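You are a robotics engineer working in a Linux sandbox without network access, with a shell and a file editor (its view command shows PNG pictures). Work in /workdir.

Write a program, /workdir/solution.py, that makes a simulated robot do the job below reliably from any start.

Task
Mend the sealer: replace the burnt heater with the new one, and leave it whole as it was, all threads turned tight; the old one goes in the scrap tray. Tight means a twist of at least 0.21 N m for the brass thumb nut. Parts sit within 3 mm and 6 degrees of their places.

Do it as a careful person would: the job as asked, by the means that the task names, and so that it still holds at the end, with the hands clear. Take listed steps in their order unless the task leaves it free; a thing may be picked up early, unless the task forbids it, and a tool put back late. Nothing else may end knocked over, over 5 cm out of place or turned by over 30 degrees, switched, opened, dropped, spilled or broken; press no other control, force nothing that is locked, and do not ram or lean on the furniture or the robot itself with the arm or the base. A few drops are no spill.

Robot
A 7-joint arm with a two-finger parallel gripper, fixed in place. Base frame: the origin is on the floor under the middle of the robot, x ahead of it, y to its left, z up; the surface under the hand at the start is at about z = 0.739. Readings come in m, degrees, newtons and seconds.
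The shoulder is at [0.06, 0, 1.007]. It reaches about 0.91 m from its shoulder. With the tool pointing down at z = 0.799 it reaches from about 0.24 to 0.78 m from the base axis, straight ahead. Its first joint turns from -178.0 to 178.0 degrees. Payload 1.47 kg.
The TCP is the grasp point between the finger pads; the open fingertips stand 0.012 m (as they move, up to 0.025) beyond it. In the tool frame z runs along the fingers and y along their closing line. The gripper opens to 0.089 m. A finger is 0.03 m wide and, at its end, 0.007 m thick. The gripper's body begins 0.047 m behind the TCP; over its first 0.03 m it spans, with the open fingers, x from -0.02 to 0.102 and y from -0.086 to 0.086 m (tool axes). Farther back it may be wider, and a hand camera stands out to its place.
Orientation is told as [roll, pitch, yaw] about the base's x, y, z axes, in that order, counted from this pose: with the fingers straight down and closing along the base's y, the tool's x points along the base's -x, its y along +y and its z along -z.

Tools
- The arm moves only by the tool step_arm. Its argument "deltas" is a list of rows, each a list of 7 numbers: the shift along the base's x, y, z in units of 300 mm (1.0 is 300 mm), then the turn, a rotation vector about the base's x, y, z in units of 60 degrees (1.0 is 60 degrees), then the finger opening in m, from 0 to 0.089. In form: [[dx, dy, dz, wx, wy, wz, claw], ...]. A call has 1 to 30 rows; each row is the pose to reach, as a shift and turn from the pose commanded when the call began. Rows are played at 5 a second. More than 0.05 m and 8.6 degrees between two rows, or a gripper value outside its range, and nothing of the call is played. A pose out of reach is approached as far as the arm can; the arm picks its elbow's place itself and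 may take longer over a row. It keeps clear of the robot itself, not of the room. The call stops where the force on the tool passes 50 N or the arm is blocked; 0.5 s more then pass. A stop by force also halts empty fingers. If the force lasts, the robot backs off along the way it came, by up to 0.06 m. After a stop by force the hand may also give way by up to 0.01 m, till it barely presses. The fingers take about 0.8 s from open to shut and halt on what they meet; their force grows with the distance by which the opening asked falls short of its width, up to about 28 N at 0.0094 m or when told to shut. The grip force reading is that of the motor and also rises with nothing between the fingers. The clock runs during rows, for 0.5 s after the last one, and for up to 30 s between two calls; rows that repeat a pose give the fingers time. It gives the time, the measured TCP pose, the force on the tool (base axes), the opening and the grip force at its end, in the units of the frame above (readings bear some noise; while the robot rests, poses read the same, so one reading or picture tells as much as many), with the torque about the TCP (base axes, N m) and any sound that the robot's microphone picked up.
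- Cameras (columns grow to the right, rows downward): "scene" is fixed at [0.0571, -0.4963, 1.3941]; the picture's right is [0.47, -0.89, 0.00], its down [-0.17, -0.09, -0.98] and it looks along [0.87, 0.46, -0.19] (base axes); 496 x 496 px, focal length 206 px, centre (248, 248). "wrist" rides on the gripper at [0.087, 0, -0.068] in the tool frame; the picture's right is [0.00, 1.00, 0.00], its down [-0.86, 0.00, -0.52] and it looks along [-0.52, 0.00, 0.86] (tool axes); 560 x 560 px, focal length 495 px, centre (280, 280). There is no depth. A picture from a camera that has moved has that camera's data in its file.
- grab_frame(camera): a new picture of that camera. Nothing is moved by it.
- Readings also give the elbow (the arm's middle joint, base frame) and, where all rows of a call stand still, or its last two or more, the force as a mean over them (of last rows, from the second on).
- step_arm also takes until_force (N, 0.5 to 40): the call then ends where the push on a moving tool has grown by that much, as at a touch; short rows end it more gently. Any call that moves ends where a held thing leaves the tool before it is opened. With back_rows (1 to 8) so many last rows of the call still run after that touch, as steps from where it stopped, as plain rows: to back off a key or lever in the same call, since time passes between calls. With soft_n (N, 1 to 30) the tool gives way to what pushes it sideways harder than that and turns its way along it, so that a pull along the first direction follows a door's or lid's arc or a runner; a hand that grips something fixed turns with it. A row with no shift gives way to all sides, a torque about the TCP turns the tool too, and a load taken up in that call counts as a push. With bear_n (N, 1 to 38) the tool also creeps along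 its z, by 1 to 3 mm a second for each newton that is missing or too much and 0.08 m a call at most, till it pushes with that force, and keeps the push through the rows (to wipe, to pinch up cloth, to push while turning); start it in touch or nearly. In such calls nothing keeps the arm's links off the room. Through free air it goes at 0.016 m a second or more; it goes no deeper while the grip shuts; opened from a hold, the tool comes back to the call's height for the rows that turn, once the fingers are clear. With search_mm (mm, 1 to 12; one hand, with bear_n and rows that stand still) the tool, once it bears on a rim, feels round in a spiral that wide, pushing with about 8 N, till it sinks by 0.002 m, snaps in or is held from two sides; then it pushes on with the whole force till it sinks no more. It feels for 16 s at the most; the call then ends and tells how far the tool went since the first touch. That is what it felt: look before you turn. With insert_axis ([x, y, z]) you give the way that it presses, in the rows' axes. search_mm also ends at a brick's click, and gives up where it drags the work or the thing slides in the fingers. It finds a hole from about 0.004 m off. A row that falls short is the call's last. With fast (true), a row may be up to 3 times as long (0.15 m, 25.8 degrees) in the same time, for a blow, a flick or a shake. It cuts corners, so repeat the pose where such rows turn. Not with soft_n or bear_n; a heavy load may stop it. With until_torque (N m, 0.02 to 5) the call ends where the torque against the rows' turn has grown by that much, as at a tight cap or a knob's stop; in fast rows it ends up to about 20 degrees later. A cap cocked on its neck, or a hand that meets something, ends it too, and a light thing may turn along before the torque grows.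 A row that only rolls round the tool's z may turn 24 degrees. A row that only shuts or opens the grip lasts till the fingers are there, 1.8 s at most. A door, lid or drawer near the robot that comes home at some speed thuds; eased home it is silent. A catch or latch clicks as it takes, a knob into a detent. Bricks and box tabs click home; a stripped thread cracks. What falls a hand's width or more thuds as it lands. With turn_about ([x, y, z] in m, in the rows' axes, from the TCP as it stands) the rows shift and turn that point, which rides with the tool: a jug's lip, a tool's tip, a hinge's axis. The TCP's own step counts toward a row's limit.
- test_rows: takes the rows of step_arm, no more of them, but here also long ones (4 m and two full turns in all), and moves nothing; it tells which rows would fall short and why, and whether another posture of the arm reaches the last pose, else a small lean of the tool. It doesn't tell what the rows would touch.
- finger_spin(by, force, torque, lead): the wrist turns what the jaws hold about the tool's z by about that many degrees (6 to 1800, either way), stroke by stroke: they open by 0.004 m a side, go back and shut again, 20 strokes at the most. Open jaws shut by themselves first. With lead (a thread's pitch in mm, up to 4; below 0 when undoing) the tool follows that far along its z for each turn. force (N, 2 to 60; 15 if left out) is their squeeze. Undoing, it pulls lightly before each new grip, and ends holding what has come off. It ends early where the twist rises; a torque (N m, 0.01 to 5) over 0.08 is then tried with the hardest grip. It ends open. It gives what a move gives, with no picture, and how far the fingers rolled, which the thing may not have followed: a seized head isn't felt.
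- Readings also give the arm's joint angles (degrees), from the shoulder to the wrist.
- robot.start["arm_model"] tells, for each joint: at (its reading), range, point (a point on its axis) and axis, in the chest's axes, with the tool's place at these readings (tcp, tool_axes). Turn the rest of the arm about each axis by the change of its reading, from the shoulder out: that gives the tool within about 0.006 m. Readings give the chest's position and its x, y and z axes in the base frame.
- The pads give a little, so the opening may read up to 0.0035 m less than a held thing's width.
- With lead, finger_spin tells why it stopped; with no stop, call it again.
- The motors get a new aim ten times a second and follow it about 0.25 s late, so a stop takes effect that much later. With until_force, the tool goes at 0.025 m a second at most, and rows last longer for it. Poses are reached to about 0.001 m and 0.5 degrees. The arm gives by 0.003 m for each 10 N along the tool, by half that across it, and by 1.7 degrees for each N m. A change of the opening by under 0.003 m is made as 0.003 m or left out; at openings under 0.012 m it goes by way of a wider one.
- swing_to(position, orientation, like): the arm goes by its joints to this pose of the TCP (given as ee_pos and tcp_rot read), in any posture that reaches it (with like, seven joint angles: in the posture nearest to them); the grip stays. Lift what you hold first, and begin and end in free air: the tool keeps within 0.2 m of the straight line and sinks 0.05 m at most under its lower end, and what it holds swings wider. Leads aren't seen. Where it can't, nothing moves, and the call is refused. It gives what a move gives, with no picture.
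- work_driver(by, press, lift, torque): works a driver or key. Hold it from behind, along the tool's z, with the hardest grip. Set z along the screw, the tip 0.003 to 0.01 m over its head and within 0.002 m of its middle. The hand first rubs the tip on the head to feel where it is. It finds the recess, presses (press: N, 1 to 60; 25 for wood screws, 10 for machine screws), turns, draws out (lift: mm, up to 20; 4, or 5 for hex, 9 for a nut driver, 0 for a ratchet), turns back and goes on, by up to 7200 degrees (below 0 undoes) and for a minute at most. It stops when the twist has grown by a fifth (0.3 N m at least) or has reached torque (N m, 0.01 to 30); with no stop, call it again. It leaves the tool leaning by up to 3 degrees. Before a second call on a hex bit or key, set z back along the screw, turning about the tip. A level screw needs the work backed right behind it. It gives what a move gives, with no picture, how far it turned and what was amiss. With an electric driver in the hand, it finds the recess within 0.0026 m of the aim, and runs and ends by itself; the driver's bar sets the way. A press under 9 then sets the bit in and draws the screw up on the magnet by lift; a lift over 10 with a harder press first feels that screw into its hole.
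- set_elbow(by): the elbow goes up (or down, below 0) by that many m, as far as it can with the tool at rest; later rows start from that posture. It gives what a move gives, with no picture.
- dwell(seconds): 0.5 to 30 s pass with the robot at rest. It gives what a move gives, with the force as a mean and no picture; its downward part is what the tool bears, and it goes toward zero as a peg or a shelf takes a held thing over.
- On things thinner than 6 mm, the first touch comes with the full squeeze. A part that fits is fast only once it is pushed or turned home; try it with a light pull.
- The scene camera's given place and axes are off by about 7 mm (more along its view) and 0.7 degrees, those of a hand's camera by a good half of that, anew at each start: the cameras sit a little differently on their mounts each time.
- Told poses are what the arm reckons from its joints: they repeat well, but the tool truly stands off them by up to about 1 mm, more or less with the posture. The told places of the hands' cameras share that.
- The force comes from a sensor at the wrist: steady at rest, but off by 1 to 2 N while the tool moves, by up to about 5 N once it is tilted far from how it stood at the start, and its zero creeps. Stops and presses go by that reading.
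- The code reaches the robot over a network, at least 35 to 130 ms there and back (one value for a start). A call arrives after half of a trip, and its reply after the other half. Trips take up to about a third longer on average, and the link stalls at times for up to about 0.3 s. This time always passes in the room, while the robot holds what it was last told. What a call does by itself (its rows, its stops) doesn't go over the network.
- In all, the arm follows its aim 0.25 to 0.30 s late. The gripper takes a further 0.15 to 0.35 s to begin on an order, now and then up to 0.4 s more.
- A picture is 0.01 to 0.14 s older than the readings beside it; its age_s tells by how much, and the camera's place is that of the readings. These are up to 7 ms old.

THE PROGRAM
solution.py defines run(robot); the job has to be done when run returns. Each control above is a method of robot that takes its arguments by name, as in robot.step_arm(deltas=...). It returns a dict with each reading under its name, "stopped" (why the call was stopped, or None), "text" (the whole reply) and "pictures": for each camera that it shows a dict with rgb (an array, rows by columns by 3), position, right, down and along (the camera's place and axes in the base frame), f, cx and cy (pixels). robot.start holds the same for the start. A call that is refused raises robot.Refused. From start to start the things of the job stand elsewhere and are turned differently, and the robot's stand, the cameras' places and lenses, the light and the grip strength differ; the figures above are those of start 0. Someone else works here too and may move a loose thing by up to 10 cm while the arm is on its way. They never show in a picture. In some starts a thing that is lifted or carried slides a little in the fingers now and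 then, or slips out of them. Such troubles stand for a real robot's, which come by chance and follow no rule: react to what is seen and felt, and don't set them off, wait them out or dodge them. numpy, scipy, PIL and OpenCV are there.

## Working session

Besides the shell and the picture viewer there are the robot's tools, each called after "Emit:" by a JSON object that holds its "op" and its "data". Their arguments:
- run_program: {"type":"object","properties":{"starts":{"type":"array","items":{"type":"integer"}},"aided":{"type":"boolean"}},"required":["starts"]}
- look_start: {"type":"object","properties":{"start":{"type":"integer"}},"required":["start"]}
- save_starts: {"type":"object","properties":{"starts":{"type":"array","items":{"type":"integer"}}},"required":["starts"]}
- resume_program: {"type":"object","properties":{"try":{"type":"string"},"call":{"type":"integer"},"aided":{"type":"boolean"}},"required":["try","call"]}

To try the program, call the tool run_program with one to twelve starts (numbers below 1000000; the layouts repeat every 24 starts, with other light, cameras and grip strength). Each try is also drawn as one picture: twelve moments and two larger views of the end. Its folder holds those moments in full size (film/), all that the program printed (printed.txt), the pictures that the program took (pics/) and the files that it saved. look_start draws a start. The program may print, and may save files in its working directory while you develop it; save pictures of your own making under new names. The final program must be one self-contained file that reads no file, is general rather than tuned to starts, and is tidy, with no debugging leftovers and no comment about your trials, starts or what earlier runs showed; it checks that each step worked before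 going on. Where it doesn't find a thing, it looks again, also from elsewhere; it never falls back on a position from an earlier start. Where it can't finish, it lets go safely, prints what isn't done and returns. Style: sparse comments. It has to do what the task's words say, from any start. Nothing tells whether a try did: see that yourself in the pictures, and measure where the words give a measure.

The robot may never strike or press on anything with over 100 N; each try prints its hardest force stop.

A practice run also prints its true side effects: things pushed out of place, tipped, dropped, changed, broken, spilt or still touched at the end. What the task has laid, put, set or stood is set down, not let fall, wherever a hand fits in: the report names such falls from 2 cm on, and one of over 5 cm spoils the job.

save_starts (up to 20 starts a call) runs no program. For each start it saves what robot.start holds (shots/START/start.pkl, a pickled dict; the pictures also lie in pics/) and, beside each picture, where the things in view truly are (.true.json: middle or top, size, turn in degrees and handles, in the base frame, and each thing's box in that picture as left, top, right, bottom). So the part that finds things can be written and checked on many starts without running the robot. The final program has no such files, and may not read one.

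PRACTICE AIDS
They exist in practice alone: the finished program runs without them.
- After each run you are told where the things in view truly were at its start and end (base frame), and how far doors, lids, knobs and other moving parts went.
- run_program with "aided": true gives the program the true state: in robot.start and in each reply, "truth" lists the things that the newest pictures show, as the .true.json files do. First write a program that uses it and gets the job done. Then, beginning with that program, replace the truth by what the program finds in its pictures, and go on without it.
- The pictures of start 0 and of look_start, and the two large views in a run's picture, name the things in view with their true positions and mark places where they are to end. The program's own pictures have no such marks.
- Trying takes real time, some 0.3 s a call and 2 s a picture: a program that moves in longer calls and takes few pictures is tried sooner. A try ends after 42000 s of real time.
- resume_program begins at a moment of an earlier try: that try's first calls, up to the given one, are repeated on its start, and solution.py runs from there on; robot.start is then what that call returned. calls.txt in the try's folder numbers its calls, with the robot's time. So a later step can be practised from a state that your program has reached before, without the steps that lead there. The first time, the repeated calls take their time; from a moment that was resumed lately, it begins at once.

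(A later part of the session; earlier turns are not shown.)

Emit:
{"op": "run_program", "data": {"starts": [213,214,215,216,217,218,219,220,221,222,223,224], "aided": false}}

```text
start 213: the program ran to its end; ended at 971 s after 534 calls; force stops 0; side effects: none; picture: runs/064_start213/film.png
truly, at the start (base frame, m): insulating washer middle [0.653, 0.233, 0.795], turned -52.0 degrees; insulating washer middle [0.696, 0.179, 0.795], turned -52.0 degrees; heater middle [0.567, 0.117, 0.761], turned 160.0 degrees; heater middle [0.696, 0.179, 0.811], turned -52.0 degrees; knurled fin wheel middle [0.653, 0.233, 0.835], turned -52.0 degrees; knurled fin wheel middle [0.696, 0.179, 0.835], turned -52.0 degrees; bronze wheel collar middle [0.653, 0.233, 0.855], turned -52.0 degrees; bearing bridge middle [0.675, 0.206, 0.867], turned -52.0 degrees; brass thumb nut middle [0.613, 0.284, 0.879], turned -52.0 degrees; brass thumb nut middle [0.737, 0.127, 0.879], turned -52.0 degrees; burnt heater middle [0.653, 0.233, 0.811], turned -52.0 degrees; scrap tray top [0.6, 0.606, 0.754], turned -52.0 degrees
truly, at the end (base frame, m): knurled fin wheel middle [0.653, 0.233, 0.835], turned -51.0 degrees; knurled fin wheel middle [0.696, 0.179, 0.835], turned -52.0 degrees; bearing bridge middle [0.675, 0.205, 0.867], turned -51.0 degrees; brass thumb nut middle [0.613, 0.284, 0.879], turned -31.0 degrees; brass thumb nut middle [0.737, 0.127, 0.879], turned -35.0 degrees; burnt heater middle [0.596, 0.602, 0.765], turned 50.0 degrees; scrap tray top [0.6, 0.606, 0.754], turned -52.0 degrees
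The sealer is mended.

start 214: the program ran to its end; ended at 1207 s after 572 calls; force stops 0; side effects: none; picture: runs/064_start214/film.png
truly, at the start (base frame, m): insulating washer middle [0.467, -0.525, 0.784], turned -122.0 degrees; insulating washer middle [0.43, -0.584, 0.784], turned -122.0 degrees; heater middle [0.326, -0.532, 0.75], turned 154.0 degrees; heater middle [0.43, -0.584, 0.8], turned -122.0 degrees; knurled fin wheel middle [0.467, -0.525, 0.824], turned -122.0 degrees; knurled fin wheel middle [0.43, -0.584, 0.824], turned -122.0 degrees; bronze wheel collar middle [0.467, -0.525, 0.844], turned -122.0 degrees; bronze wheel collar middle [0.43, -0.584, 0.844], turned -122.0 degrees; bearing bridge middle [0.448, -0.555, 0.856], turned -122.0 degrees; brass thumb nut middle [0.501, -0.47, 0.868], turned -122.0 degrees; brass thumb nut middle [0.396, -0.64, 0.868], turned -122.0 degrees; burnt heater middle [0.467, -0.525, 0.8], turned -122.0 degrees; scrap tray top [0.799, -0.348, 0.743], turned -122.0 degrees
truly, at the end (base frame, m): knurled fin wheel middle [0.466, -0.525, 0.824], turned -122.0 degrees; knurled fin wheel middle [0.43, -0.584, 0.824], turned -122.0 degrees; bearing bridge middle [0.449, -0.554, 0.856], turned -122.0 degrees; brass thumb nut middle [0.501, -0.47, 0.868], turned -99.0 degrees; brass thumb nut middle [0.396, -0.64, 0.868], turned -57.0 degrees; burnt heater middle [0.8, -0.348, 0.754], turned -17.0 degrees; scrap tray top [0.799, -0.348, 0.743], turned -122.0 degrees
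The sealer is mended.

start 215: the program ran to its end; ended at 989 s after 542 calls; force stops 0; side effects: none; picture: runs/064_start215/film.png
truly, at the start (base frame, m): heater middle [0.53, 0.397, 0.746], turned -115.0 degrees; knurled fin wheel middle [0.624, 0.236, 0.82], turned -58.0 degrees; knurled fin wheel middle [0.661, 0.177, 0.82], turned -58.0 degrees; bearing bridge middle [0.643, 0.206, 0.852], turned -58.0 degrees; brass thumb nut middle [0.589, 0.291, 0.864], turned -58.0 degrees; brass thumb nut middle [0.696, 0.122, 0.864], turned -58.0 degrees; scrap tray top [0.612, 0.612, 0.739], turned -58.0 degrees
truly, at the end (base frame, m): knurled fin wheel middle [0.624, 0.236, 0.82], turned -57.0 degrees; knurled fin wheel middle [0.661, 0.177, 0.82], turned -58.0 degrees; bearing bridge middle [0.642, 0.207, 0.852], turned -58.0 degrees; brass thumb nut middle [0.589, 0.291, 0.864], turned -42.0 degrees; brass thumb nut middle [0.696, 0.122, 0.864], turned -38.0 degrees; burnt heater middle [0.612, 0.612, 0.75], turned 42.0 degrees; scrap tray top [0.612, 0.612, 0.739], turned -58.0 degrees
Trying again: the new heater was not gripped
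The sealer is mended.

start 216: the program ran to its end; ended at 987 s after 533 calls; force stops 0; side effects: none; picture: runs/064_start216/film.png
truly, at the start (base frame, m): insulating washer middle [0.682, -0.063, 0.782], turned -77.0 degrees; insulating washer middle [0.698, -0.13, 0.782], turned -77.0 degrees; heater middle [0.714, 0.131, 0.748], turned -47.0 degrees; heater middle [0.698, -0.13, 0.798], turned -77.0 degrees; knurled fin wheel middle [0.682, -0.063, 0.822], turned -77.0 degrees; knurled fin wheel middle [0.698, -0.13, 0.822], turned -77.0 degrees; bronze wheel collar middle [0.682, -0.063, 0.842], turned -77.0 degrees; bronze wheel collar middle [0.698, -0.13, 0.842], turned -77.0 degrees; bearing bridge middle [0.69, -0.096, 0.854], turned -77.0 degrees; brass thumb nut middle [0.667, 0.001, 0.866], turned -77.0 degrees; brass thumb nut middle [0.713, -0.194, 0.866], turned -77.0 degrees; burnt heater middle [0.682, -0.063, 0.798], turned -77.0 degrees; scrap tray top [0.793, 0.298, 0.741], turned -77.0 degrees
truly, at the end (base frame, m): knurled fin wheel middle [0.682, -0.063, 0.822], turned -77.0 degrees; knurled fin wheel middle [0.698, -0.13, 0.822], turned -77.0 degrees; bearing bridge middle [0.69, -0.096, 0.854], turned -77.0 degrees; brass thumb nut middle [0.667, 0.001, 0.866], turned -58.0 degrees; burnt heater middle [0.794, 0.298, 0.752], turned 3.0 degrees; scrap tray top [0.793, 0.298, 0.741], turned -77.0 degrees
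The sealer is mended.

start 217: the program ran to its end; ended at 997 s after 532 calls; force stops 0; side effects: none; picture: runs/064_start217/film.png
truly, at the start (base frame, m): insulating washer middle [0.654, -0.172, 0.794], turned -86.0 degrees; insulating washer middle [0.658, -0.241, 0.794], turned -86.0 degrees; heater middle [0.537, -0.164, 0.76], turned -85.0 degrees; heater middle [0.658, -0.241, 0.81], turned -86.0 degrees; knurled fin wheel middle [0.654, -0.172, 0.835], turned -86.0 degrees; knurled fin wheel middle [0.658, -0.241, 0.835], turned -86.0 degrees; bronze wheel collar middle [0.654, -0.172, 0.854], turned -86.0 degrees; bronze wheel collar middle [0.658, -0.241, 0.854], turned -86.0 degrees; bearing bridge middle [0.656, -0.207, 0.866], turned -86.0 degrees; brass thumb nut middle [0.65, -0.107, 0.879], turned -86.0 degrees; brass thumb nut middle [0.662, -0.307, 0.879], turned -86.0 degrees; burnt heater middle [0.654, -0.172, 0.81], turned -86.0 degrees; scrap tray top [0.824, 0.164, 0.753], turned -86.0 degrees
truly, at the end (base frame, m): insulating washer middle [0.654, -0.173, 0.794], turned -86.0 degrees; insulating washer middle [0.658, -0.241, 0.794], turned -86.0 degrees; heater middle [0.654, -0.173, 0.81], turned -25.0 degrees; heater middle [0.658, -0.241, 0.81], turned -86.0 degrees; knurled fin wheel middle [0.654, -0.173, 0.835], turned -87.0 degrees; knurled fin wheel middle [0.658, -0.241, 0.835], turned -86.0 degrees; bearing bridge middle [0.656, -0.207, 0.866], turned -86.0 degrees; brass thumb nut middle [0.65, -0.107, 0.879], turned -66.0 degrees; brass thumb nut middle [0.662, -0.307, 0.879], turned -70.0 degrees; burnt heater middle [0.819, 0.163, 0.764], turned 17.0 degrees; scrap tray top [0.824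, 0.164, 0.753], turned -86.0 degrees
The sealer is mended.

start 218: the program ran to its end; ended at 995 s after 524 calls; force stops 0; side effects: none; picture: runs/064_start218/film.png
truly, at the start (base frame, m): insulating washer middle [0.592, 0.368, 0.78], turned -41.0 degrees; insulating washer middle [0.644, 0.323, 0.78], turned -41.0 degrees; heater middle [0.297, 0.494, 0.746], turned -172.0 degrees; heater middle [0.644, 0.323, 0.796], turned -41.0 degrees; knurled fin wheel middle [0.592, 0.368, 0.82], turned -41.0 degrees; knurled fin wheel middle [0.644, 0.323, 0.82], turned -41.0 degrees; bronze wheel collar middle [0.644, 0.323, 0.84], turned -41.0 degrees; bearing bridge middle [0.618, 0.346, 0.852], turned -41.0 degrees; brass thumb nut middle [0.542, 0.411, 0.864], turned -41.0 degrees; brass thumb nut middle [0.694, 0.281, 0.864], turned -41.0 degrees; burnt heater middle [0.592, 0.368, 0.796], turned -41.0 degrees; scrap tray top [0.469, 0.725, 0.739], turned -41.0 degrees
truly, at the end (base frame, m): knurled fin wheel middle [0.592, 0.368, 0.82], turned -40.0 degrees; knurled fin wheel middle [0.644, 0.323, 0.82], turned -41.0 degrees; bearing bridge middle [0.618, 0.345, 0.852], turned -41.0 degrees; brass thumb nut middle [0.542, 0.411, 0.864], turned -22.0 degrees; brass thumb nut middle [0.694, 0.281, 0.864], turned -19.0 degrees; burnt heater middle [0.465, 0.717, 0.75], turned 65.0 degrees; scrap tray top [0.469, 0.725, 0.739], turned -41.0 degrees
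The sealer is mended.

start 219: the program ran to its end; ended at 982 s after 531 calls; force stops 0; side effects: none; picture: runs/064_start219/film.png
truly, at the start (base frame, m): insulating washer middle [0.671, -0.126, 0.788], turned -89.0 degrees; insulating washer middle [0.672, -0.195, 0.788], turned -89.0 degrees; heater middle [0.607, 0.042, 0.754], turned 150.0 degrees; heater middle [0.672, -0.194, 0.804], turned -89.0 degrees; knurled fin wheel middle [0.671, -0.126, 0.829], turned -89.0 degrees; knurled fin wheel middle [0.672, -0.195, 0.829], turned -89.0 degrees; bronze wheel collar middle [0.671, -0.126, 0.848], turned -89.0 degrees; bearing bridge middle [0.671, -0.16, 0.86], turned -89.0 degrees; brass thumb nut middle [0.67, -0.06, 0.873], turned -89.0 degrees; brass thumb nut middle [0.672, -0.26, 0.873], turned -89.0 degrees; burnt heater middle [0.671, -0.125, 0.804], turned -89.0 degrees; scrap tray top [0.858, 0.202, 0.747], turned -89.0 degrees
truly, at the end (base frame, m): insulating washer middle [0.672, -0.195, 0.788], turned -89.0 degrees; heater middle [0.671, -0.126, 0.804], turned 165.0 degrees; heater middle [0.672, -0.194, 0.804], turned -89.0 degrees; knurled fin wheel middle [0.671, -0.125, 0.829], turned -89.0 degrees; knurled fin wheel middle [0.672, -0.195, 0.829], turned -89.0 degrees; bearing bridge middle [0.671, -0.16, 0.86], turned -89.0 degrees; brass thumb nut middle [0.67, -0.06, 0.873], turned -75.0 degrees; brass thumb nut middle [0.672, -0.26, 0.873], turned -66.0 degrees; burnt heater middle [0.857, 0.203, 0.758], turned -30.0 degrees; scrap tray top [0.858, 0.202, 0.747], turned -89.0 degrees
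Trying again: the right thumb nut was not gripped
The sealer is mended.

start 220: the program ran to its end; ended at 1006 s after 532 calls; force stops 0; side effects: none; picture: runs/064_start220/film.png
truly, at the start (base frame, m): insulating washer middle [0.646, -0.144, 0.778], turned -86.0 degrees; insulating washer middle [0.651, -0.213, 0.778], turned -86.0 degrees; heater middle [0.515, 0.101, 0.744], turned 56.0 degrees; heater middle [0.651, -0.213, 0.794], turned -86.0 degrees; knurled fin wheel middle [0.646, -0.144, 0.818], turned -86.0 degrees; knurled fin wheel middle [0.651, -0.213, 0.818], turned -86.0 degrees; bronze wheel collar middle [0.646, -0.144, 0.838], turned -86.0 degrees; bronze wheel collar middle [0.651, -0.213, 0.838], turned -86.0 degrees; bearing bridge middle [0.648, -0.179, 0.85], turned -86.0 degrees; brass thumb nut middle [0.641, -0.079, 0.862], turned -86.0 degrees; brass thumb nut middle [0.656, -0.278, 0.862], turned -86.0 degrees; burnt heater middle [0.646, -0.144, 0.794], turned -86.0 degrees; scrap tray top [0.81, 0.195, 0.737], turned -86.0 degrees
truly, at the end (base frame, m): insulating washer middle [0.645, -0.144, 0.778], turned -86.0 degrees; insulating washer middle [0.651, -0.213, 0.778], turned -86.0 degrees; heater middle [0.645, -0.144, 0.794], turned 71.0 degrees; heater middle [0.651, -0.213, 0.794], turned -86.0 degrees; knurled fin wheel middle [0.645, -0.144, 0.818], turned -86.0 degrees; knurled fin wheel middle [0.651, -0.213, 0.818], turned -86.0 degrees; bronze wheel collar middle [0.651, -0.213, 0.838], turned -86.0 degrees; bearing bridge middle [0.648, -0.178, 0.85], turned -85.0 degrees; brass thumb nut middle [0.641, -0.079, 0.862], turned -64.0 degrees; brass thumb nut middle [0.656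, -0.278, 0.862], turned -67.0 degrees; burnt heater middle [0.811, 0.195, 0.748], turned 4.0 degrees; scrap tray top [0.81, 0.195, 0.737], turned -86.0 degrees
The sealer is mended.

start 221: the program ran to its end; ended at 1167 s after 558 calls; force stops 0; side effects: none; picture: runs/064_start221/film.png
truly, at the start (base frame, m): insulating washer middle [0.669, 0.274, 0.777], turned -45.0 degrees; insulating washer middle [0.718, 0.226, 0.777], turned -45.0 degrees; heater middle [0.563, 0.244, 0.743], turned -91.0 degrees; heater middle [0.718, 0.226, 0.793], turned -45.0 degrees; knurled fin wheel middle [0.669, 0.274, 0.818], turned -45.0 degrees; knurled fin wheel middle [0.718, 0.226, 0.818], turned -45.0 degrees; bronze wheel collar middle [0.669, 0.274, 0.837], turned -45.0 degrees; bearing bridge middle [0.694, 0.25, 0.849], turned -45.0 degrees; brass thumb nut middle [0.622, 0.32, 0.862], turned -45.0 degrees; brass thumb nut middle [0.765, 0.18, 0.862], turned -45.0 degrees; burnt heater middle [0.669, 0.274, 0.793], turned -45.0 degrees; scrap tray top [0.497, 0.41, 0.736], turned -170.0 degrees; scrap tray middle [0.497, 0.41, 0.747], turned -170.0 degrees
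truly, at the end (base frame, m): knurled fin wheel middle [0.669, 0.274, 0.818], turned -45.0 degrees; knurled fin wheel middle [0.718, 0.226, 0.818], turned -45.0 degrees; bearing bridge middle [0.693, 0.25, 0.849], turned -45.0 degrees; brass thumb nut middle [0.622, 0.32, 0.862], turned -23.0 degrees; brass thumb nut middle [0.765, 0.18, 0.862], turned 29.0 degrees; burnt heater middle [0.498, 0.406, 0.747], turned -50.0 degrees; scrap tray top [0.497, 0.41, 0.736], turned -170.0 degrees
Trying again: the right thumb nut was not gripped
The sealer is mended.

start 222: the program ran to its end; ended at 1095 s after 581 calls; force stops 0; side effects: none; picture: runs/064_start222/film.png
truly, at the start (base frame, m): heater middle [0.712, -0.06, 0.76], turned -22.0 degrees; knurled fin wheel middle [0.65, -0.224, 0.834], turned -91.0 degrees; knurled fin wheel middle [0.649, -0.293, 0.834], turned -91.0 degrees; bearing bridge middle [0.65, -0.258, 0.866], turned -91.0 degrees; brass thumb nut middle [0.651, -0.158, 0.878], turned -91.0 degrees; scrap tray top [0.843, 0.1, 0.753], turned -91.0 degrees
truly, at the end (base frame, m): knurled fin wheel middle [0.65, -0.224, 0.834], turned -90.0 degrees; knurled fin wheel middle [0.649, -0.293, 0.834], turned -91.0 degrees; bearing bridge middle [0.65, -0.258, 0.866], turned -91.0 degrees; brass thumb nut middle [0.651, -0.158, 0.878], turned -172.0 degrees; burnt heater middle [0.843, 0.1, 0.764], turned -11.0 degrees; scrap tray top [0.843, 0.1, 0.753], turned -91.0 degrees
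Trying again: a move was stopped (stopped in row 4: the held thing left the tool; the commanded pose is now the measured one)
Trying again: the bridge was not gripped
Trying again: a move was stopped (stopped in row 5: the held thing left the tool; the commanded pose is now the measured one)
Trying again: the left thumb nut left no room for the fingers
The sealer is mended.

start 223: the program ran to its end; ended at 1131 s after 545 calls; force stops 0; side effects: none; picture: runs/064_start223/film.png
truly, at the start (base frame, m): heater middle [0.666, -0.045, 0.753], turned -3.0 degrees; knurled fin wheel middle [0.629, -0.311, 0.827], turned -99.0 degrees; knurled fin wheel middle [0.618, -0.379, 0.827], turned -99.0 degrees; bearing bridge middle [0.624, -0.345, 0.859], turned -99.0 degrees; brass thumb nut middle [0.639, -0.246, 0.871], turned -99.0 degrees; brass thumb nut middle [0.608, -0.444, 0.871], turned -99.0 degrees; scrap tray top [0.866, -0.018, 0.746], turned -99.0 degrees
truly, at the end (base frame, m): knurled fin wheel middle [0.629, -0.311, 0.827], turned -98.0 degrees; knurled fin wheel middle [0.618, -0.379, 0.827], turned -99.0 degrees; bearing bridge middle [0.624, -0.345, 0.859], turned -99.0 degrees; brass thumb nut middle [0.639, -0.246, 0.871], turned -78.0 degrees; brass thumb nut middle [0.608, -0.444, 0.871], turned -164.0 degrees; burnt heater middle [0.867, -0.018, 0.757], turned 1.0 degrees; scrap tray top [0.866, -0.018, 0.746], turned -99.0 degrees
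Trying again: the right thumb nut is not where it was
The sealer is mended.

start 224: the program ran to its end; ended at 1029 s after 535 calls; force stops 0; side effects: none; picture: runs/064_start224/film.png
truly, at the start (base frame, m): insulating washer middle [0.609, -0.235, 0.788], turned -98.0 degrees; insulating washer middle [0.6, -0.304, 0.788], turned -98.0 degrees; heater middle [0.502, -0.165, 0.754], turned 141.0 degrees; heater middle [0.6, -0.304, 0.804], turned -98.0 degrees; knurled fin wheel middle [0.609, -0.235, 0.829], turned -98.0 degrees; knurled fin wheel middle [0.6, -0.304, 0.829], turned -98.0 degrees; bronze wheel collar middle [0.609, -0.235, 0.848], turned -98.0 degrees; bronze wheel collar middle [0.6, -0.304, 0.848], turned -98.0 degrees; bearing bridge middle [0.604, -0.269, 0.86], turned -98.0 degrees; brass thumb nut middle [0.618, -0.17, 0.873], turned -98.0 degrees; brass thumb nut middle [0.591, -0.369, 0.873], turned -98.0 degrees; burnt heater middle [0.609, -0.235, 0.804], turned -98.0 degrees; scrap tray top [0.84, 0.062, 0.747], turned -98.0 degrees
truly, at the end (base frame, m): knurled fin wheel middle [0.609, -0.235, 0.829], turned -98.0 degrees; knurled fin wheel middle [0.6, -0.304, 0.829], turned -98.0 degrees; bearing bridge middle [0.604, -0.27, 0.86], turned -97.0 degrees; brass thumb nut middle [0.618, -0.17, 0.873], turned -78.0 degrees; brass thumb nut middle [0.591, -0.369, 0.873], turned -78.0 degrees; burnt heater middle [0.835, 0.062, 0.758], turned -7.0 degrees; scrap tray top [0.84, 0.062, 0.747], turned -98.0 degrees
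The sealer is mended.
```

View /workdir/runs/064_start222/film.png

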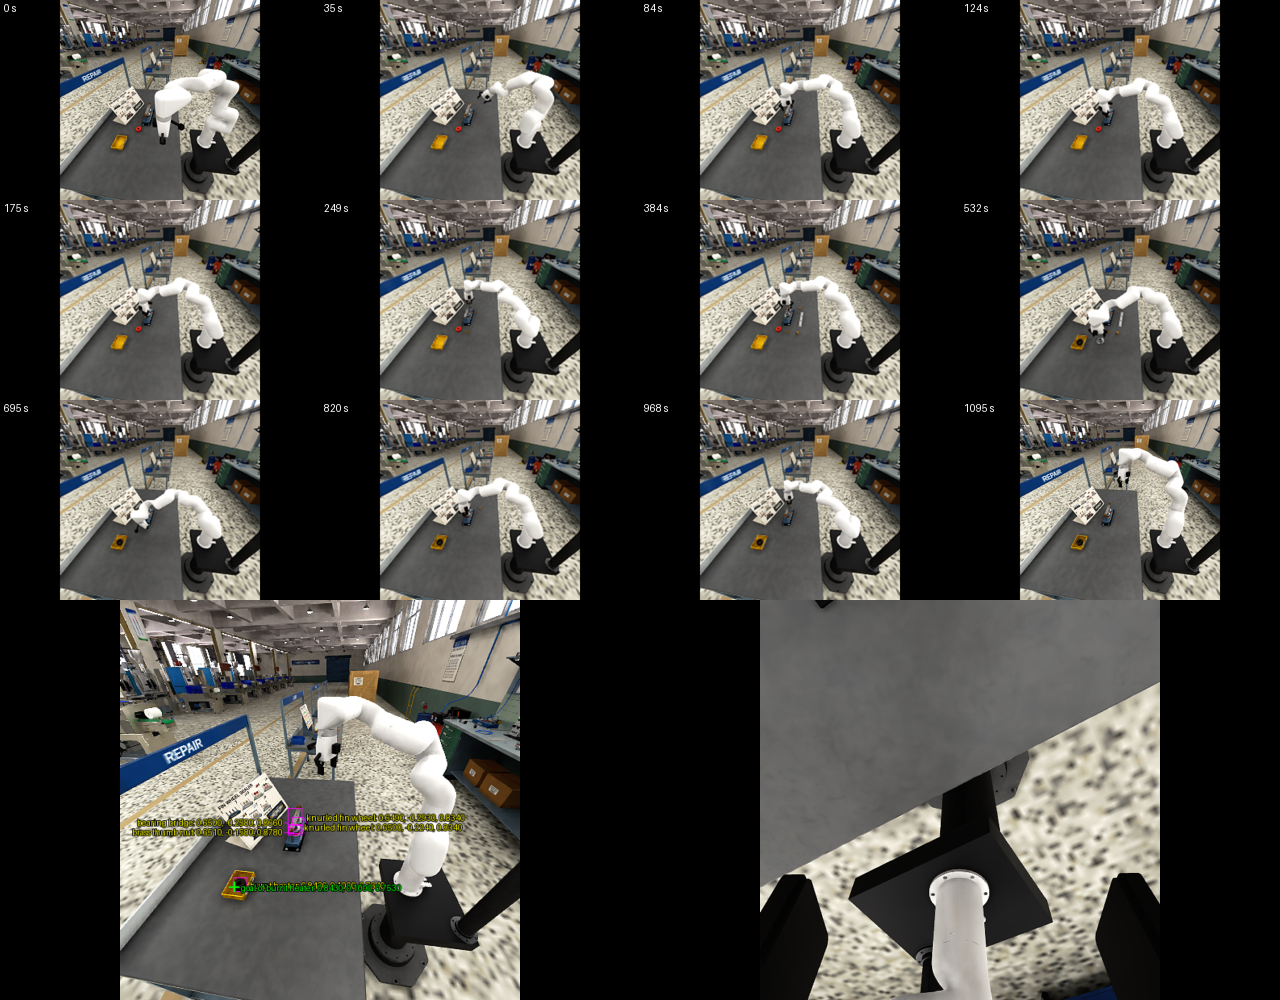

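```bash
cd /workdir; ls runs/064_start222 runs/064_start222/film | head -50; ls runs/064_start222/pics | wc -l; ls runs/064_start222/pics | tail -8
```

```text
runs/064_start222:
calls.txt
film
film.png
pics
printed.txt
solution.py

runs/064_start222/film:
00_0s.png
01_35s.png
02_84s.png
03_124s.png
04_175s.png
05_249s.png
06_384s.png
07_532s.png
08_695s.png
09_820s.png
10_968s.png
11_1095s.png
142
576_wrist.json
576_wrist.png
595_wrist.json
595_wrist.png
614_wrist.json
614_wrist.png
636_wrist.json
636_wrist.png
```

```bash
cd /workdir && python3 - <<'E'
import glob
from PIL import Image,ImageDraw
W=Image.new('RGB',(4*330,3*330))
for i,s in enumerate(range(213,225)):
    f=sorted(glob.glob(f'runs/064_start{s}/pics/*_wrist.png'))[-1]
    m=Image.open(f).convert('RGB').resize((330,330),Image.LANCZOS); ImageDraw.Draw(m).text((4,4),str(s),fill=(0,255,0))
    W.paste(m,((i%4)*330,(i//4)*330))
W.save('pics/end064.png')
fs=sorted(glob.glob('runs/064_start222/pics/*_wrist.png'))[-32:]
W=Image.new('RGB',(8*190,4*190))
for i,f in enumerate(fs):
    W.paste(Image.open(f).convert('RGB').resize((190,190),Image.LANCZOS),((i%8)*190,(i//8)*190))
W.save('pics/seq064.png')
E
```

```text
(no output)
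```

View /workdir/pics/end064.png

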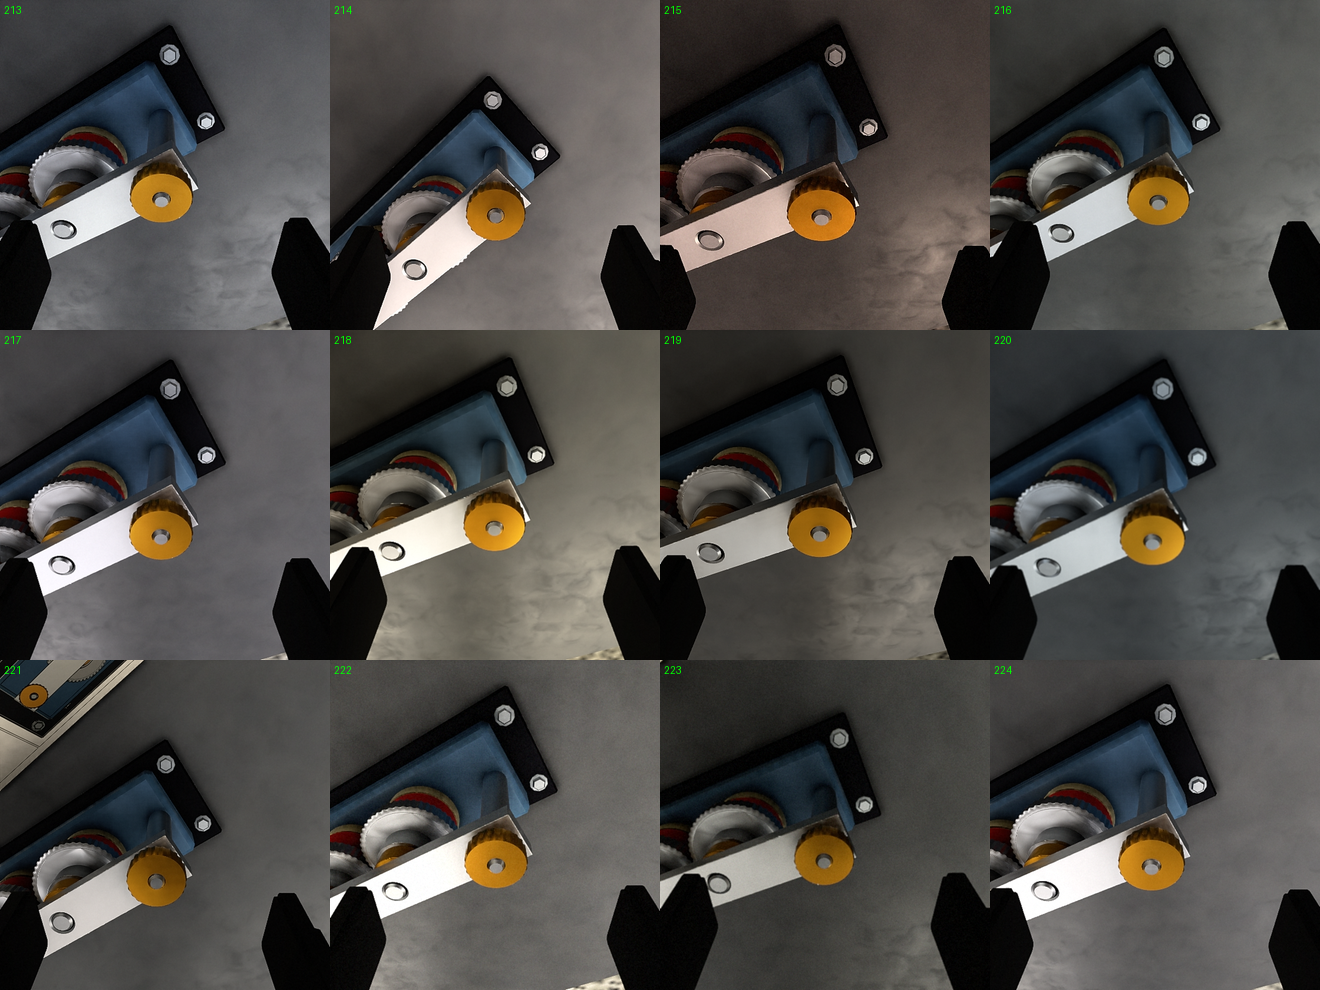

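View /workdir/pics/seq064.png

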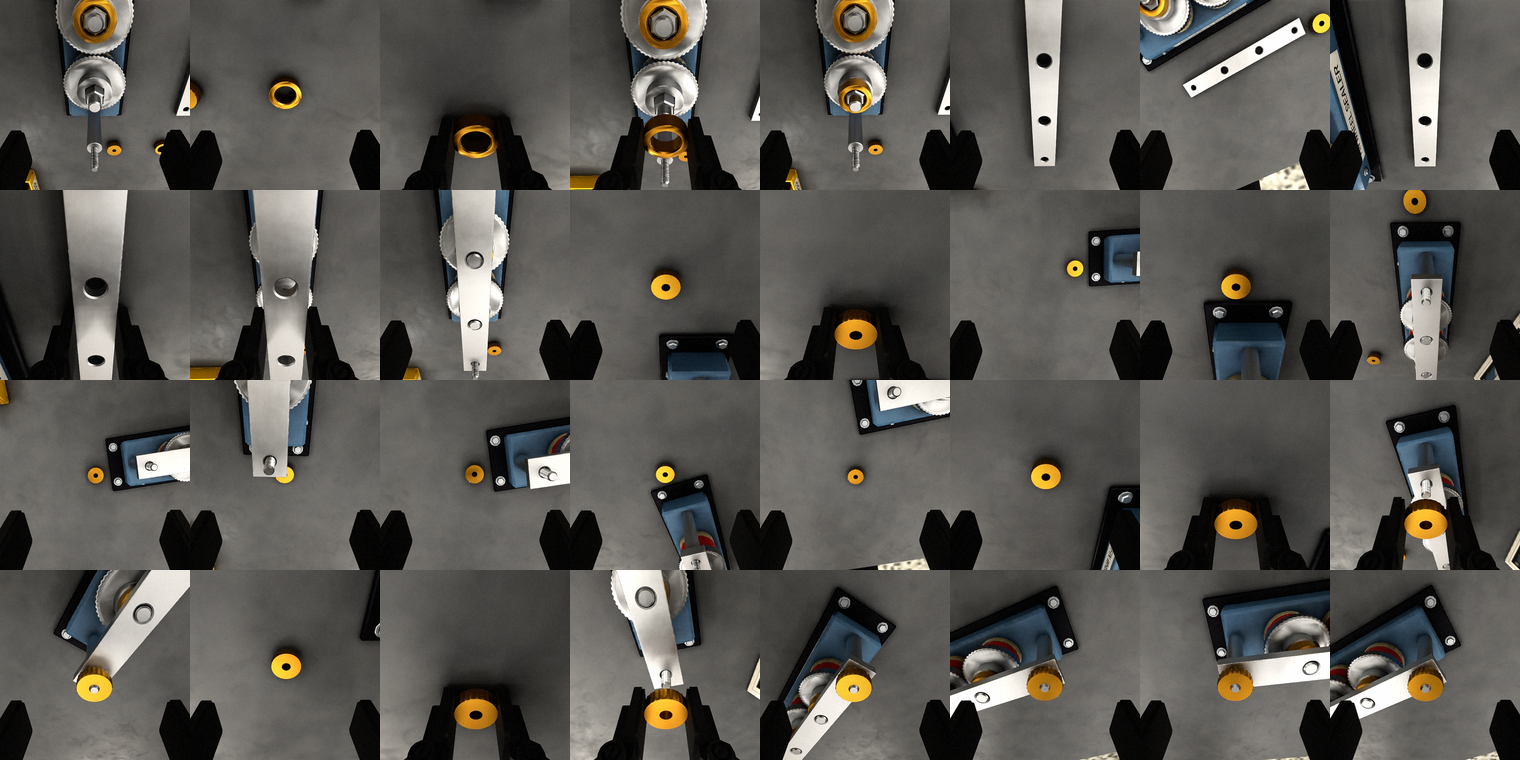

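Emit:
{"op": "run_program", "data": {"starts": [225,226,227,228,229,230,231,232,233,234,235,236], "aided": false}}

```text
start 225: the program ran to its end; ended at 978 s after 523 calls; force stops 0; side effects: none; picture: runs/065_start225/film.png
truly, at the start (base frame, m): insulating washer middle [0.685, -0.046, 0.775], turned -80.0 degrees; insulating washer middle [0.697, -0.114, 0.775], turned -80.0 degrees; heater middle [0.623, 0.145, 0.741], turned -49.0 degrees; heater middle [0.697, -0.114, 0.791], turned -80.0 degrees; knurled fin wheel middle [0.685, -0.046, 0.816], turned -80.0 degrees; knurled fin wheel middle [0.697, -0.114, 0.816], turned -80.0 degrees; bronze wheel collar middle [0.685, -0.046, 0.835], turned -80.0 degrees; bronze wheel collar middle [0.697, -0.114, 0.835], turned -80.0 degrees; bearing bridge middle [0.691, -0.08, 0.847], turned -80.0 degrees; brass thumb nut middle [0.674, 0.019, 0.86], turned -80.0 degrees; brass thumb nut middle [0.708, -0.178, 0.86], turned -80.0 degrees; burnt heater middle [0.685, -0.046, 0.791], turned -80.0 degrees; scrap tray top [0.818, 0.307, 0.734], turned -80.0 degrees
truly, at the end (base frame, m): insulating washer middle [0.686, -0.046, 0.775], turned -80.0 degrees; insulating washer middle [0.697, -0.114, 0.775], turned -80.0 degrees; heater middle [0.686, -0.046, 0.791], turned -19.0 degrees; heater middle [0.697, -0.114, 0.791], turned -80.0 degrees; knurled fin wheel middle [0.685, -0.046, 0.816], turned -80.0 degrees; knurled fin wheel middle [0.697, -0.114, 0.816], turned -80.0 degrees; bearing bridge middle [0.691, -0.08, 0.847], turned -80.0 degrees; brass thumb nut middle [0.674, 0.019, 0.86], turned -59.0 degrees; brass thumb nut middle [0.708, -0.178, 0.86], turned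 -60.0 degrees; burnt heater middle [0.816, 0.307, 0.745], turned 10.0 degrees; scrap tray top [0.818, 0.307, 0.734], turned -80.0 degrees
The sealer is mended.

start 226: the program ran to its end; ended at 1035 s after 535 calls; force stops 0; side effects: none; picture: runs/065_start226/film.png
truly, at the start (base frame, m): insulating washer middle [0.661, 0.167, 0.779], turned -58.0 degrees; insulating washer middle [0.698, 0.109, 0.779], turned -58.0 degrees; heater middle [0.553, 0.339, 0.745], turned 62.0 degrees; heater middle [0.698, 0.109, 0.795], turned -58.0 degrees; knurled fin wheel middle [0.661, 0.167, 0.819], turned -58.0 degrees; knurled fin wheel middle [0.698, 0.109, 0.819], turned -58.0 degrees; bronze wheel collar middle [0.661, 0.167, 0.839], turned -58.0 degrees; bronze wheel collar middle [0.698, 0.109, 0.839], turned -58.0 degrees; bearing bridge middle [0.679, 0.138, 0.851], turned -58.0 degrees; brass thumb nut middle [0.626, 0.222, 0.863], turned -58.0 degrees; burnt heater middle [0.661, 0.167, 0.795], turned -58.0 degrees; scrap tray top [0.647, 0.544, 0.738], turned -58.0 degrees
truly, at the end (base frame, m): heater middle [0.661, 0.167, 0.795], turned 17.0 degrees; heater middle [0.698, 0.109, 0.795], turned -58.0 degrees; knurled fin wheel middle [0.661, 0.167, 0.819], turned -58.0 degrees; knurled fin wheel middle [0.698, 0.109, 0.819], turned -58.0 degrees; bearing bridge middle [0.679, 0.138, 0.851], turned -58.0 degrees; burnt heater middle [0.647, 0.544, 0.749], turned 32.0 degrees; scrap tray top [0.647, 0.544, 0.738], turned -58.0 degrees
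The sealer is mended.

start 227: the program ran to its end; ended at 1072 s after 575 calls; force stops 1, the hardest at 50 N; side effects: none; picture: runs/065_start227/film.png
truly, at the start (base frame, m): insulating washer middle [0.602, 0.341, 0.783], turned -42.0 degrees; heater middle [0.537, 0.222, 0.749], turned 35.0 degrees; heater middle [0.602, 0.341, 0.799], turned -42.0 degrees; knurled fin wheel middle [0.551, 0.387, 0.824], turned -42.0 degrees; knurled fin wheel middle [0.602, 0.341, 0.824], turned -42.0 degrees; bearing bridge middle [0.577, 0.364, 0.855], turned -42.0 degrees; brass thumb nut middle [0.503, 0.431, 0.868], turned -42.0 degrees; brass thumb nut middle [0.651, 0.297, 0.868], turned -42.0 degrees; scrap tray top [0.36, 0.497, 0.742], turned -100.0 degrees
truly, at the end (base frame, m): knurled fin wheel middle [0.551, 0.387, 0.824], turned -42.0 degrees; knurled fin wheel middle [0.602, 0.341, 0.824], turned -42.0 degrees; bearing bridge middle [0.577, 0.365, 0.855], turned -42.0 degrees; brass thumb nut middle [0.503, 0.431, 0.868], turned -24.0 degrees; brass thumb nut middle [0.651, 0.297, 0.868], turned -20.0 degrees; burnt heater middle [0.361, 0.497, 0.753], turned -40.0 degrees; scrap tray top [0.36, 0.497, 0.742], turned -100.0 degrees
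Trying again: the right thumb nut did not get tight
Trying again: the right thumb nut did not get tight
Trying again: the right thumb nut did not get tight
The sealer is mended.

start 228: the program ran to its end; ended at 1071 s after 563 calls; force stops 0; side effects: none; picture: runs/065_start228/film.png
truly, at the start (base frame, m): insulating washer middle [0.672, -0.204, 0.789], turned -95.0 degrees; insulating washer middle [0.667, -0.273, 0.789], turned -95.0 degrees; heater middle [0.54, -0.283, 0.755], turned 129.0 degrees; heater middle [0.667, -0.273, 0.805], turned -95.0 degrees; knurled fin wheel middle [0.672, -0.204, 0.83], turned -95.0 degrees; knurled fin wheel middle [0.667, -0.273, 0.83], turned -95.0 degrees; bronze wheel collar middle [0.672, -0.204, 0.849], turned -95.0 degrees; bronze wheel collar middle [0.667, -0.273, 0.849], turned -95.0 degrees; bearing bridge middle [0.669, -0.239, 0.861], turned -95.0 degrees; brass thumb nut middle [0.678, -0.139, 0.874], turned -95.0 degrees; brass thumb nut middle [0.661, -0.338, 0.874], turned -95.0 degrees; burnt heater middle [0.672, -0.204, 0.805], turned -95.0 degrees; scrap tray top [0.888, 0.104, 0.748], turned -95.0 degrees
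truly, at the end (base frame, m): insulating washer middle [0.672, -0.204, 0.789], turned -95.0 degrees; insulating washer middle [0.667, -0.273, 0.789], turned -95.0 degrees; heater middle [0.672, -0.204, 0.805], turned 132.0 degrees; heater middle [0.667, -0.273, 0.805], turned -95.0 degrees; knurled fin wheel middle [0.672, -0.204, 0.83], turned -94.0 degrees; knurled fin wheel middle [0.667, -0.273, 0.83], turned -95.0 degrees; bearing bridge middle [0.669, -0.239, 0.861], turned -95.0 degrees; brass thumb nut middle [0.678, -0.139, 0.874], turned -74.0 degrees; brass thumb nut middle [0.661, -0.338, 0.874], turned -74.0 degrees; burnt heater middle [0.883, 0.103, 0.759], turned 20.0 degrees; scrap tray top [0.888, 0.104, 0.748], turned -95.0 degrees
Trying again: the new heater is not where it was
Trying again: the new heater slid in the fingers
Trying again: the collar slid in the fingers
The sealer is mended.

start 229: the program ran to its end; ended at 979 s after 524 calls; force stops 0; side effects: none; picture: runs/065_start229/film.png
truly, at the start (base frame, m): heater middle [0.552, -0.607, 0.759], turned -42.0 degrees; knurled fin wheel middle [0.516, -0.467, 0.833], turned -133.0 degrees; knurled fin wheel middle [0.469, -0.517, 0.833], turned -133.0 degrees; bearing bridge middle [0.492, -0.492, 0.865], turned -133.0 degrees; brass thumb nut middle [0.561, -0.42, 0.877], turned -133.0 degrees; brass thumb nut middle [0.424, -0.565, 0.877], turned -133.0 degrees; scrap tray top [0.669, -0.256, 0.752], turned -33.0 degrees
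truly, at the end (base frame, m): knurled fin wheel middle [0.516, -0.467, 0.833], turned -133.0 degrees; knurled fin wheel middle [0.469, -0.517, 0.833], turned -133.0 degrees; bearing bridge middle [0.492, -0.492, 0.865], turned -133.0 degrees; brass thumb nut middle [0.561, -0.42, 0.877], turned 160.0 degrees; brass thumb nut middle [0.424, -0.565, 0.877], turned -134.0 degrees; burnt heater middle [0.671, -0.253, 0.763], turned -133.0 degrees; scrap tray top [0.669, -0.256, 0.752], turned -33.0 degrees
Trying again: the left thumb nut was not gripped
The sealer is mended.

start 230: the program ran to its end; ended at 1213 s after 597 calls; force stops 0; side effects: none; picture: runs/065_start230/film.png
truly, at the start (base frame, m): insulating washer middle [0.753, 0.065, 0.784], turned -55.0 degrees; heater middle [0.635, -0.001, 0.75], turned 98.0 degrees; heater middle [0.753, 0.065, 0.8], turned -55.0 degrees; knurled fin wheel middle [0.713, 0.122, 0.825], turned -55.0 degrees; knurled fin wheel middle [0.753, 0.065, 0.825], turned -55.0 degrees; bearing bridge middle [0.733, 0.093, 0.856], turned -55.0 degrees; brass thumb nut middle [0.676, 0.175, 0.869], turned -55.0 degrees; brass thumb nut middle [0.79, 0.011, 0.869], turned -55.0 degrees; scrap tray top [0.551, 0.288, 0.743], turned 83.0 degrees
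truly, at the end (base frame, m): knurled fin wheel middle [0.713, 0.121, 0.825], turned -56.0 degrees; knurled fin wheel middle [0.753, 0.065, 0.825], turned -55.0 degrees; bearing bridge middle [0.733, 0.093, 0.856], turned -55.0 degrees; brass thumb nut middle [0.676, 0.175, 0.869], turned 55.0 degrees; brass thumb nut middle [0.79, 0.011, 0.869], turned -70.0 degrees; burnt heater middle [0.55, 0.288, 0.754], turned -37.0 degrees; scrap tray top [0.551, 0.288, 0.743], turned 83.0 degrees
Trying again: a move was stopped (stopped in row 6: the held thing left the tool; the commanded pose is now the measured one)
Trying again: the bridge is out of the hand's reach
The sealer is mended.

start 231: the program ran to its end; ended at 943 s after 510 calls; force stops 0; side effects: none; picture: runs/065_start231/film.png
truly, at the start (base frame, m): insulating washer middle [0.524, 0.448, 0.775], turned -33.0 degrees; insulating washer middle [0.582, 0.411, 0.775], turned -33.0 degrees; heater middle [0.434, 0.369, 0.741], turned -116.0 degrees; heater middle [0.582, 0.411, 0.791], turned -33.0 degrees; knurled fin wheel middle [0.524, 0.448, 0.816], turned -33.0 degrees; knurled fin wheel middle [0.582, 0.411, 0.816], turned -33.0 degrees; bronze wheel collar middle [0.582, 0.411, 0.835], turned -33.0 degrees; bearing bridge middle [0.553, 0.43, 0.847], turned -33.0 degrees; brass thumb nut middle [0.468, 0.483, 0.86], turned -33.0 degrees; brass thumb nut middle [0.637, 0.376, 0.86], turned -33.0 degrees; burnt heater middle [0.523, 0.448, 0.791], turned -33.0 degrees; scrap tray top [0.355, 0.613, 0.734], turned -125.0 degrees
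truly, at the end (base frame, m): knurled fin wheel middle [0.524, 0.448, 0.816], turned -32.0 degrees; knurled fin wheel middle [0.582, 0.411, 0.816], turned -33.0 degrees; bearing bridge middle [0.553, 0.429, 0.847], turned -32.0 degrees; brass thumb nut middle [0.468, 0.483, 0.86], turned -14.0 degrees; brass thumb nut middle [0.637, 0.376, 0.86], turned -10.0 degrees; burnt heater middle [0.359, 0.611, 0.745], turned -35.0 degrees; scrap tray top [0.355, 0.613, 0.734], turned -125.0 degrees
The sealer is mended.

start 232: the program ran to its end; ended at 995 s after 524 calls; force stops 0; side effects: none; picture: runs/065_start232/film.png
truly, at the start (base frame, m): insulating washer middle [0.615, -0.292, 0.785], turned -104.0 degrees; insulating washer middle [0.598, -0.359, 0.785], turned -104.0 degrees; heater middle [0.708, -0.35, 0.751], turned -10.0 degrees; heater middle [0.598, -0.359, 0.801], turned -104.0 degrees; knurled fin wheel middle [0.615, -0.292, 0.825], turned -104.0 degrees; knurled fin wheel middle [0.598, -0.359, 0.825], turned -104.0 degrees; bronze wheel collar middle [0.615, -0.292, 0.845], turned -104.0 degrees; bronze wheel collar middle [0.598, -0.359, 0.845], turned -104.0 degrees; bearing bridge middle [0.606, -0.325, 0.857], turned -104.0 degrees; brass thumb nut middle [0.631, -0.228, 0.869], turned -104.0 degrees; brass thumb nut middle [0.581, -0.422, 0.869], turned -104.0 degrees; burnt heater middle [0.615, -0.292, 0.801], turned -104.0 degrees; scrap tray top [0.88, -0.024, 0.744], turned -104.0 degrees
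truly, at the end (base frame, m): knurled fin wheel middle [0.615, -0.292, 0.825], turned -104.0 degrees; knurled fin wheel middle [0.598, -0.359, 0.825], turned -104.0 degrees; bearing bridge middle [0.606, -0.325, 0.857], turned -104.0 degrees; brass thumb nut middle [0.631, -0.228, 0.869], turned -84.0 degrees; brass thumb nut middle [0.581, -0.422, 0.869], turned -85.0 degrees; burnt heater middle [0.879, -0.024, 0.755], turned -14.0 degrees; scrap tray top [0.88, -0.024, 0.744], turned -104.0 degrees
The sealer is mended.

start 233: the program ran to its end; ended at 1081 s after 555 calls; force stops 0; side effects: none; picture: runs/065_start233/film.png
truly, at the start (base frame, m): insulating washer middle [0.623, -0.283, 0.779], turned -93.0 degrees; heater middle [0.448, -0.215, 0.745], turned 103.0 degrees; knurled fin wheel middle [0.623, -0.283, 0.819], turned -93.0 degrees; knurled fin wheel middle [0.619, -0.351, 0.819], turned -93.0 degrees; bearing bridge middle [0.621, -0.317, 0.851], turned -93.0 degrees; brass thumb nut middle [0.626, -0.217, 0.863], turned -93.0 degrees; brass thumb nut middle [0.615, -0.417, 0.863], turned -93.0 degrees; scrap tray top [0.83, 0.032, 0.738], turned -93.0 degrees
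truly, at the end (base frame, m): knurled fin wheel middle [0.623, -0.283, 0.819], turned -93.0 degrees; knurled fin wheel middle [0.619, -0.351, 0.819], turned -93.0 degrees; bearing bridge middle [0.621, -0.317, 0.851], turned -93.0 degrees; brass thumb nut middle [0.626, -0.217, 0.863], turned -74.0 degrees; brass thumb nut middle [0.615, -0.417, 0.863], turned -113.0 degrees
Trying again: the burnt heater slid in the fingers
The sealer is mended.

start 234: the program ran to its end; ended at 992 s after 532 calls; force stops 0; side effects: none; picture: runs/065_start234/film.png
truly, at the start (base frame, m): insulating washer middle [0.662, 0.182, 0.788], turned -54.0 degrees; insulating washer middle [0.703, 0.126, 0.788], turned -54.0 degrees; heater middle [0.548, 0.123, 0.754], turned -74.0 degrees; heater middle [0.702, 0.126, 0.804], turned -54.0 degrees; knurled fin wheel middle [0.662, 0.182, 0.828], turned -54.0 degrees; knurled fin wheel middle [0.703, 0.126, 0.828], turned -54.0 degrees; bronze wheel collar middle [0.703, 0.126, 0.848], turned -54.0 degrees; bearing bridge middle [0.682, 0.154, 0.86], turned -54.0 degrees; brass thumb nut middle [0.624, 0.236, 0.872], turned -54.0 degrees; brass thumb nut middle [0.741, 0.073, 0.872], turned -54.0 degrees; scrap tray top [0.628, 0.558, 0.747], turned -54.0 degrees
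truly, at the end (base frame, m): knurled fin wheel middle [0.662, 0.183, 0.828], turned -54.0 degrees; knurled fin wheel middle [0.703, 0.126, 0.828], turned -54.0 degrees; bearing bridge middle [0.683, 0.154, 0.86], turned -54.0 degrees; brass thumb nut middle [0.624, 0.236, 0.872], turned -34.0 degrees; brass thumb nut middle [0.741, 0.073, 0.872], turned -37.0 degrees; burnt heater middle [0.628, 0.558, 0.758], turned 55.0 degrees; scrap tray top [0.628, 0.558, 0.747], turned -54.0 degrees
The sealer is mended.

start 235: the program ran to its end; ended at 1010 s after 534 calls; force stops 0; side effects: none; picture: runs/065_start235/film.png
truly, at the start (base frame, m): insulating washer middle [0.42, -0.506, 0.781], turned -127.0 degrees; heater middle [0.307, -0.377, 0.747], turned -5.0 degrees; knurled fin wheel middle [0.42, -0.506, 0.822], turned -127.0 degrees; knurled fin wheel middle [0.378, -0.561, 0.822], turned -127.0 degrees; bearing bridge middle [0.399, -0.534, 0.853], turned -127.0 degrees; brass thumb nut middle [0.459, -0.454, 0.866], turned -127.0 degrees; brass thumb nut middle [0.338, -0.614, 0.866], turned -127.0 degrees; burnt heater middle [0.42, -0.506, 0.797], turned -127.0 degrees; scrap tray top [0.768, -0.362, 0.74], turned -127.0 degrees
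truly, at the end (base frame, m): knurled fin wheel middle [0.419, -0.506, 0.822], turned -127.0 degrees; knurled fin wheel middle [0.378, -0.561, 0.822], turned -127.0 degrees; bearing bridge middle [0.398, -0.534, 0.853], turned -127.0 degrees; brass thumb nut middle [0.459, -0.454, 0.866], turned -109.0 degrees; brass thumb nut middle [0.338, -0.614, 0.866], turned -108.0 degrees; burnt heater middle [0.768, -0.361, 0.751], turned -17.0 degrees; scrap tray top [0.768, -0.362, 0.74], turned -127.0 degrees
The sealer is mended.

start 236: the program ran to its end; ended at 1003 s after 528 calls; force stops 0; side effects: none; picture: runs/065_start236/film.png
truly, at the start (base frame, m): insulating washer middle [0.624, 0.277, 0.788], turned -50.0 degrees; insulating washer middle [0.669, 0.224, 0.788], turned -50.0 degrees; heater middle [0.474, 0.42, 0.754], turned -54.0 degrees; heater middle [0.669, 0.224, 0.804], turned -50.0 degrees; knurled fin wheel middle [0.624, 0.277, 0.829], turned -50.0 degrees; knurled fin wheel middle [0.669, 0.224, 0.829], turned -50.0 degrees; bronze wheel collar middle [0.624, 0.277, 0.848], turned -50.0 degrees; bronze wheel collar middle [0.669, 0.224, 0.848], turned -50.0 degrees; bearing bridge middle [0.646, 0.25, 0.86], turned -50.0 degrees; brass thumb nut middle [0.581, 0.327, 0.873], turned -50.0 degrees; brass thumb nut middle [0.711, 0.174, 0.873], turned -50.0 degrees; burnt heater middle [0.624, 0.277, 0.804], turned -50.0 degrees; scrap tray top [0.557, 0.648, 0.747], turned -50.0 degrees
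truly, at the end (base frame, m): knurled fin wheel middle [0.624, 0.277, 0.829], turned -50.0 degrees; knurled fin wheel middle [0.669, 0.224, 0.829], turned -50.0 degrees; bearing bridge middle [0.646, 0.251, 0.86], turned -49.0 degrees; brass thumb nut middle [0.581, 0.327, 0.873], turned -29.0 degrees; brass thumb nut middle [0.711, 0.174, 0.873], turned -28.0 degrees; burnt heater middle [0.557, 0.648, 0.758], turned 40.0 degrees; scrap tray top [0.557, 0.648, 0.747], turned -50.0 degrees
Trying again: the bridge left no room for the fingers
The sealer is mended.
```

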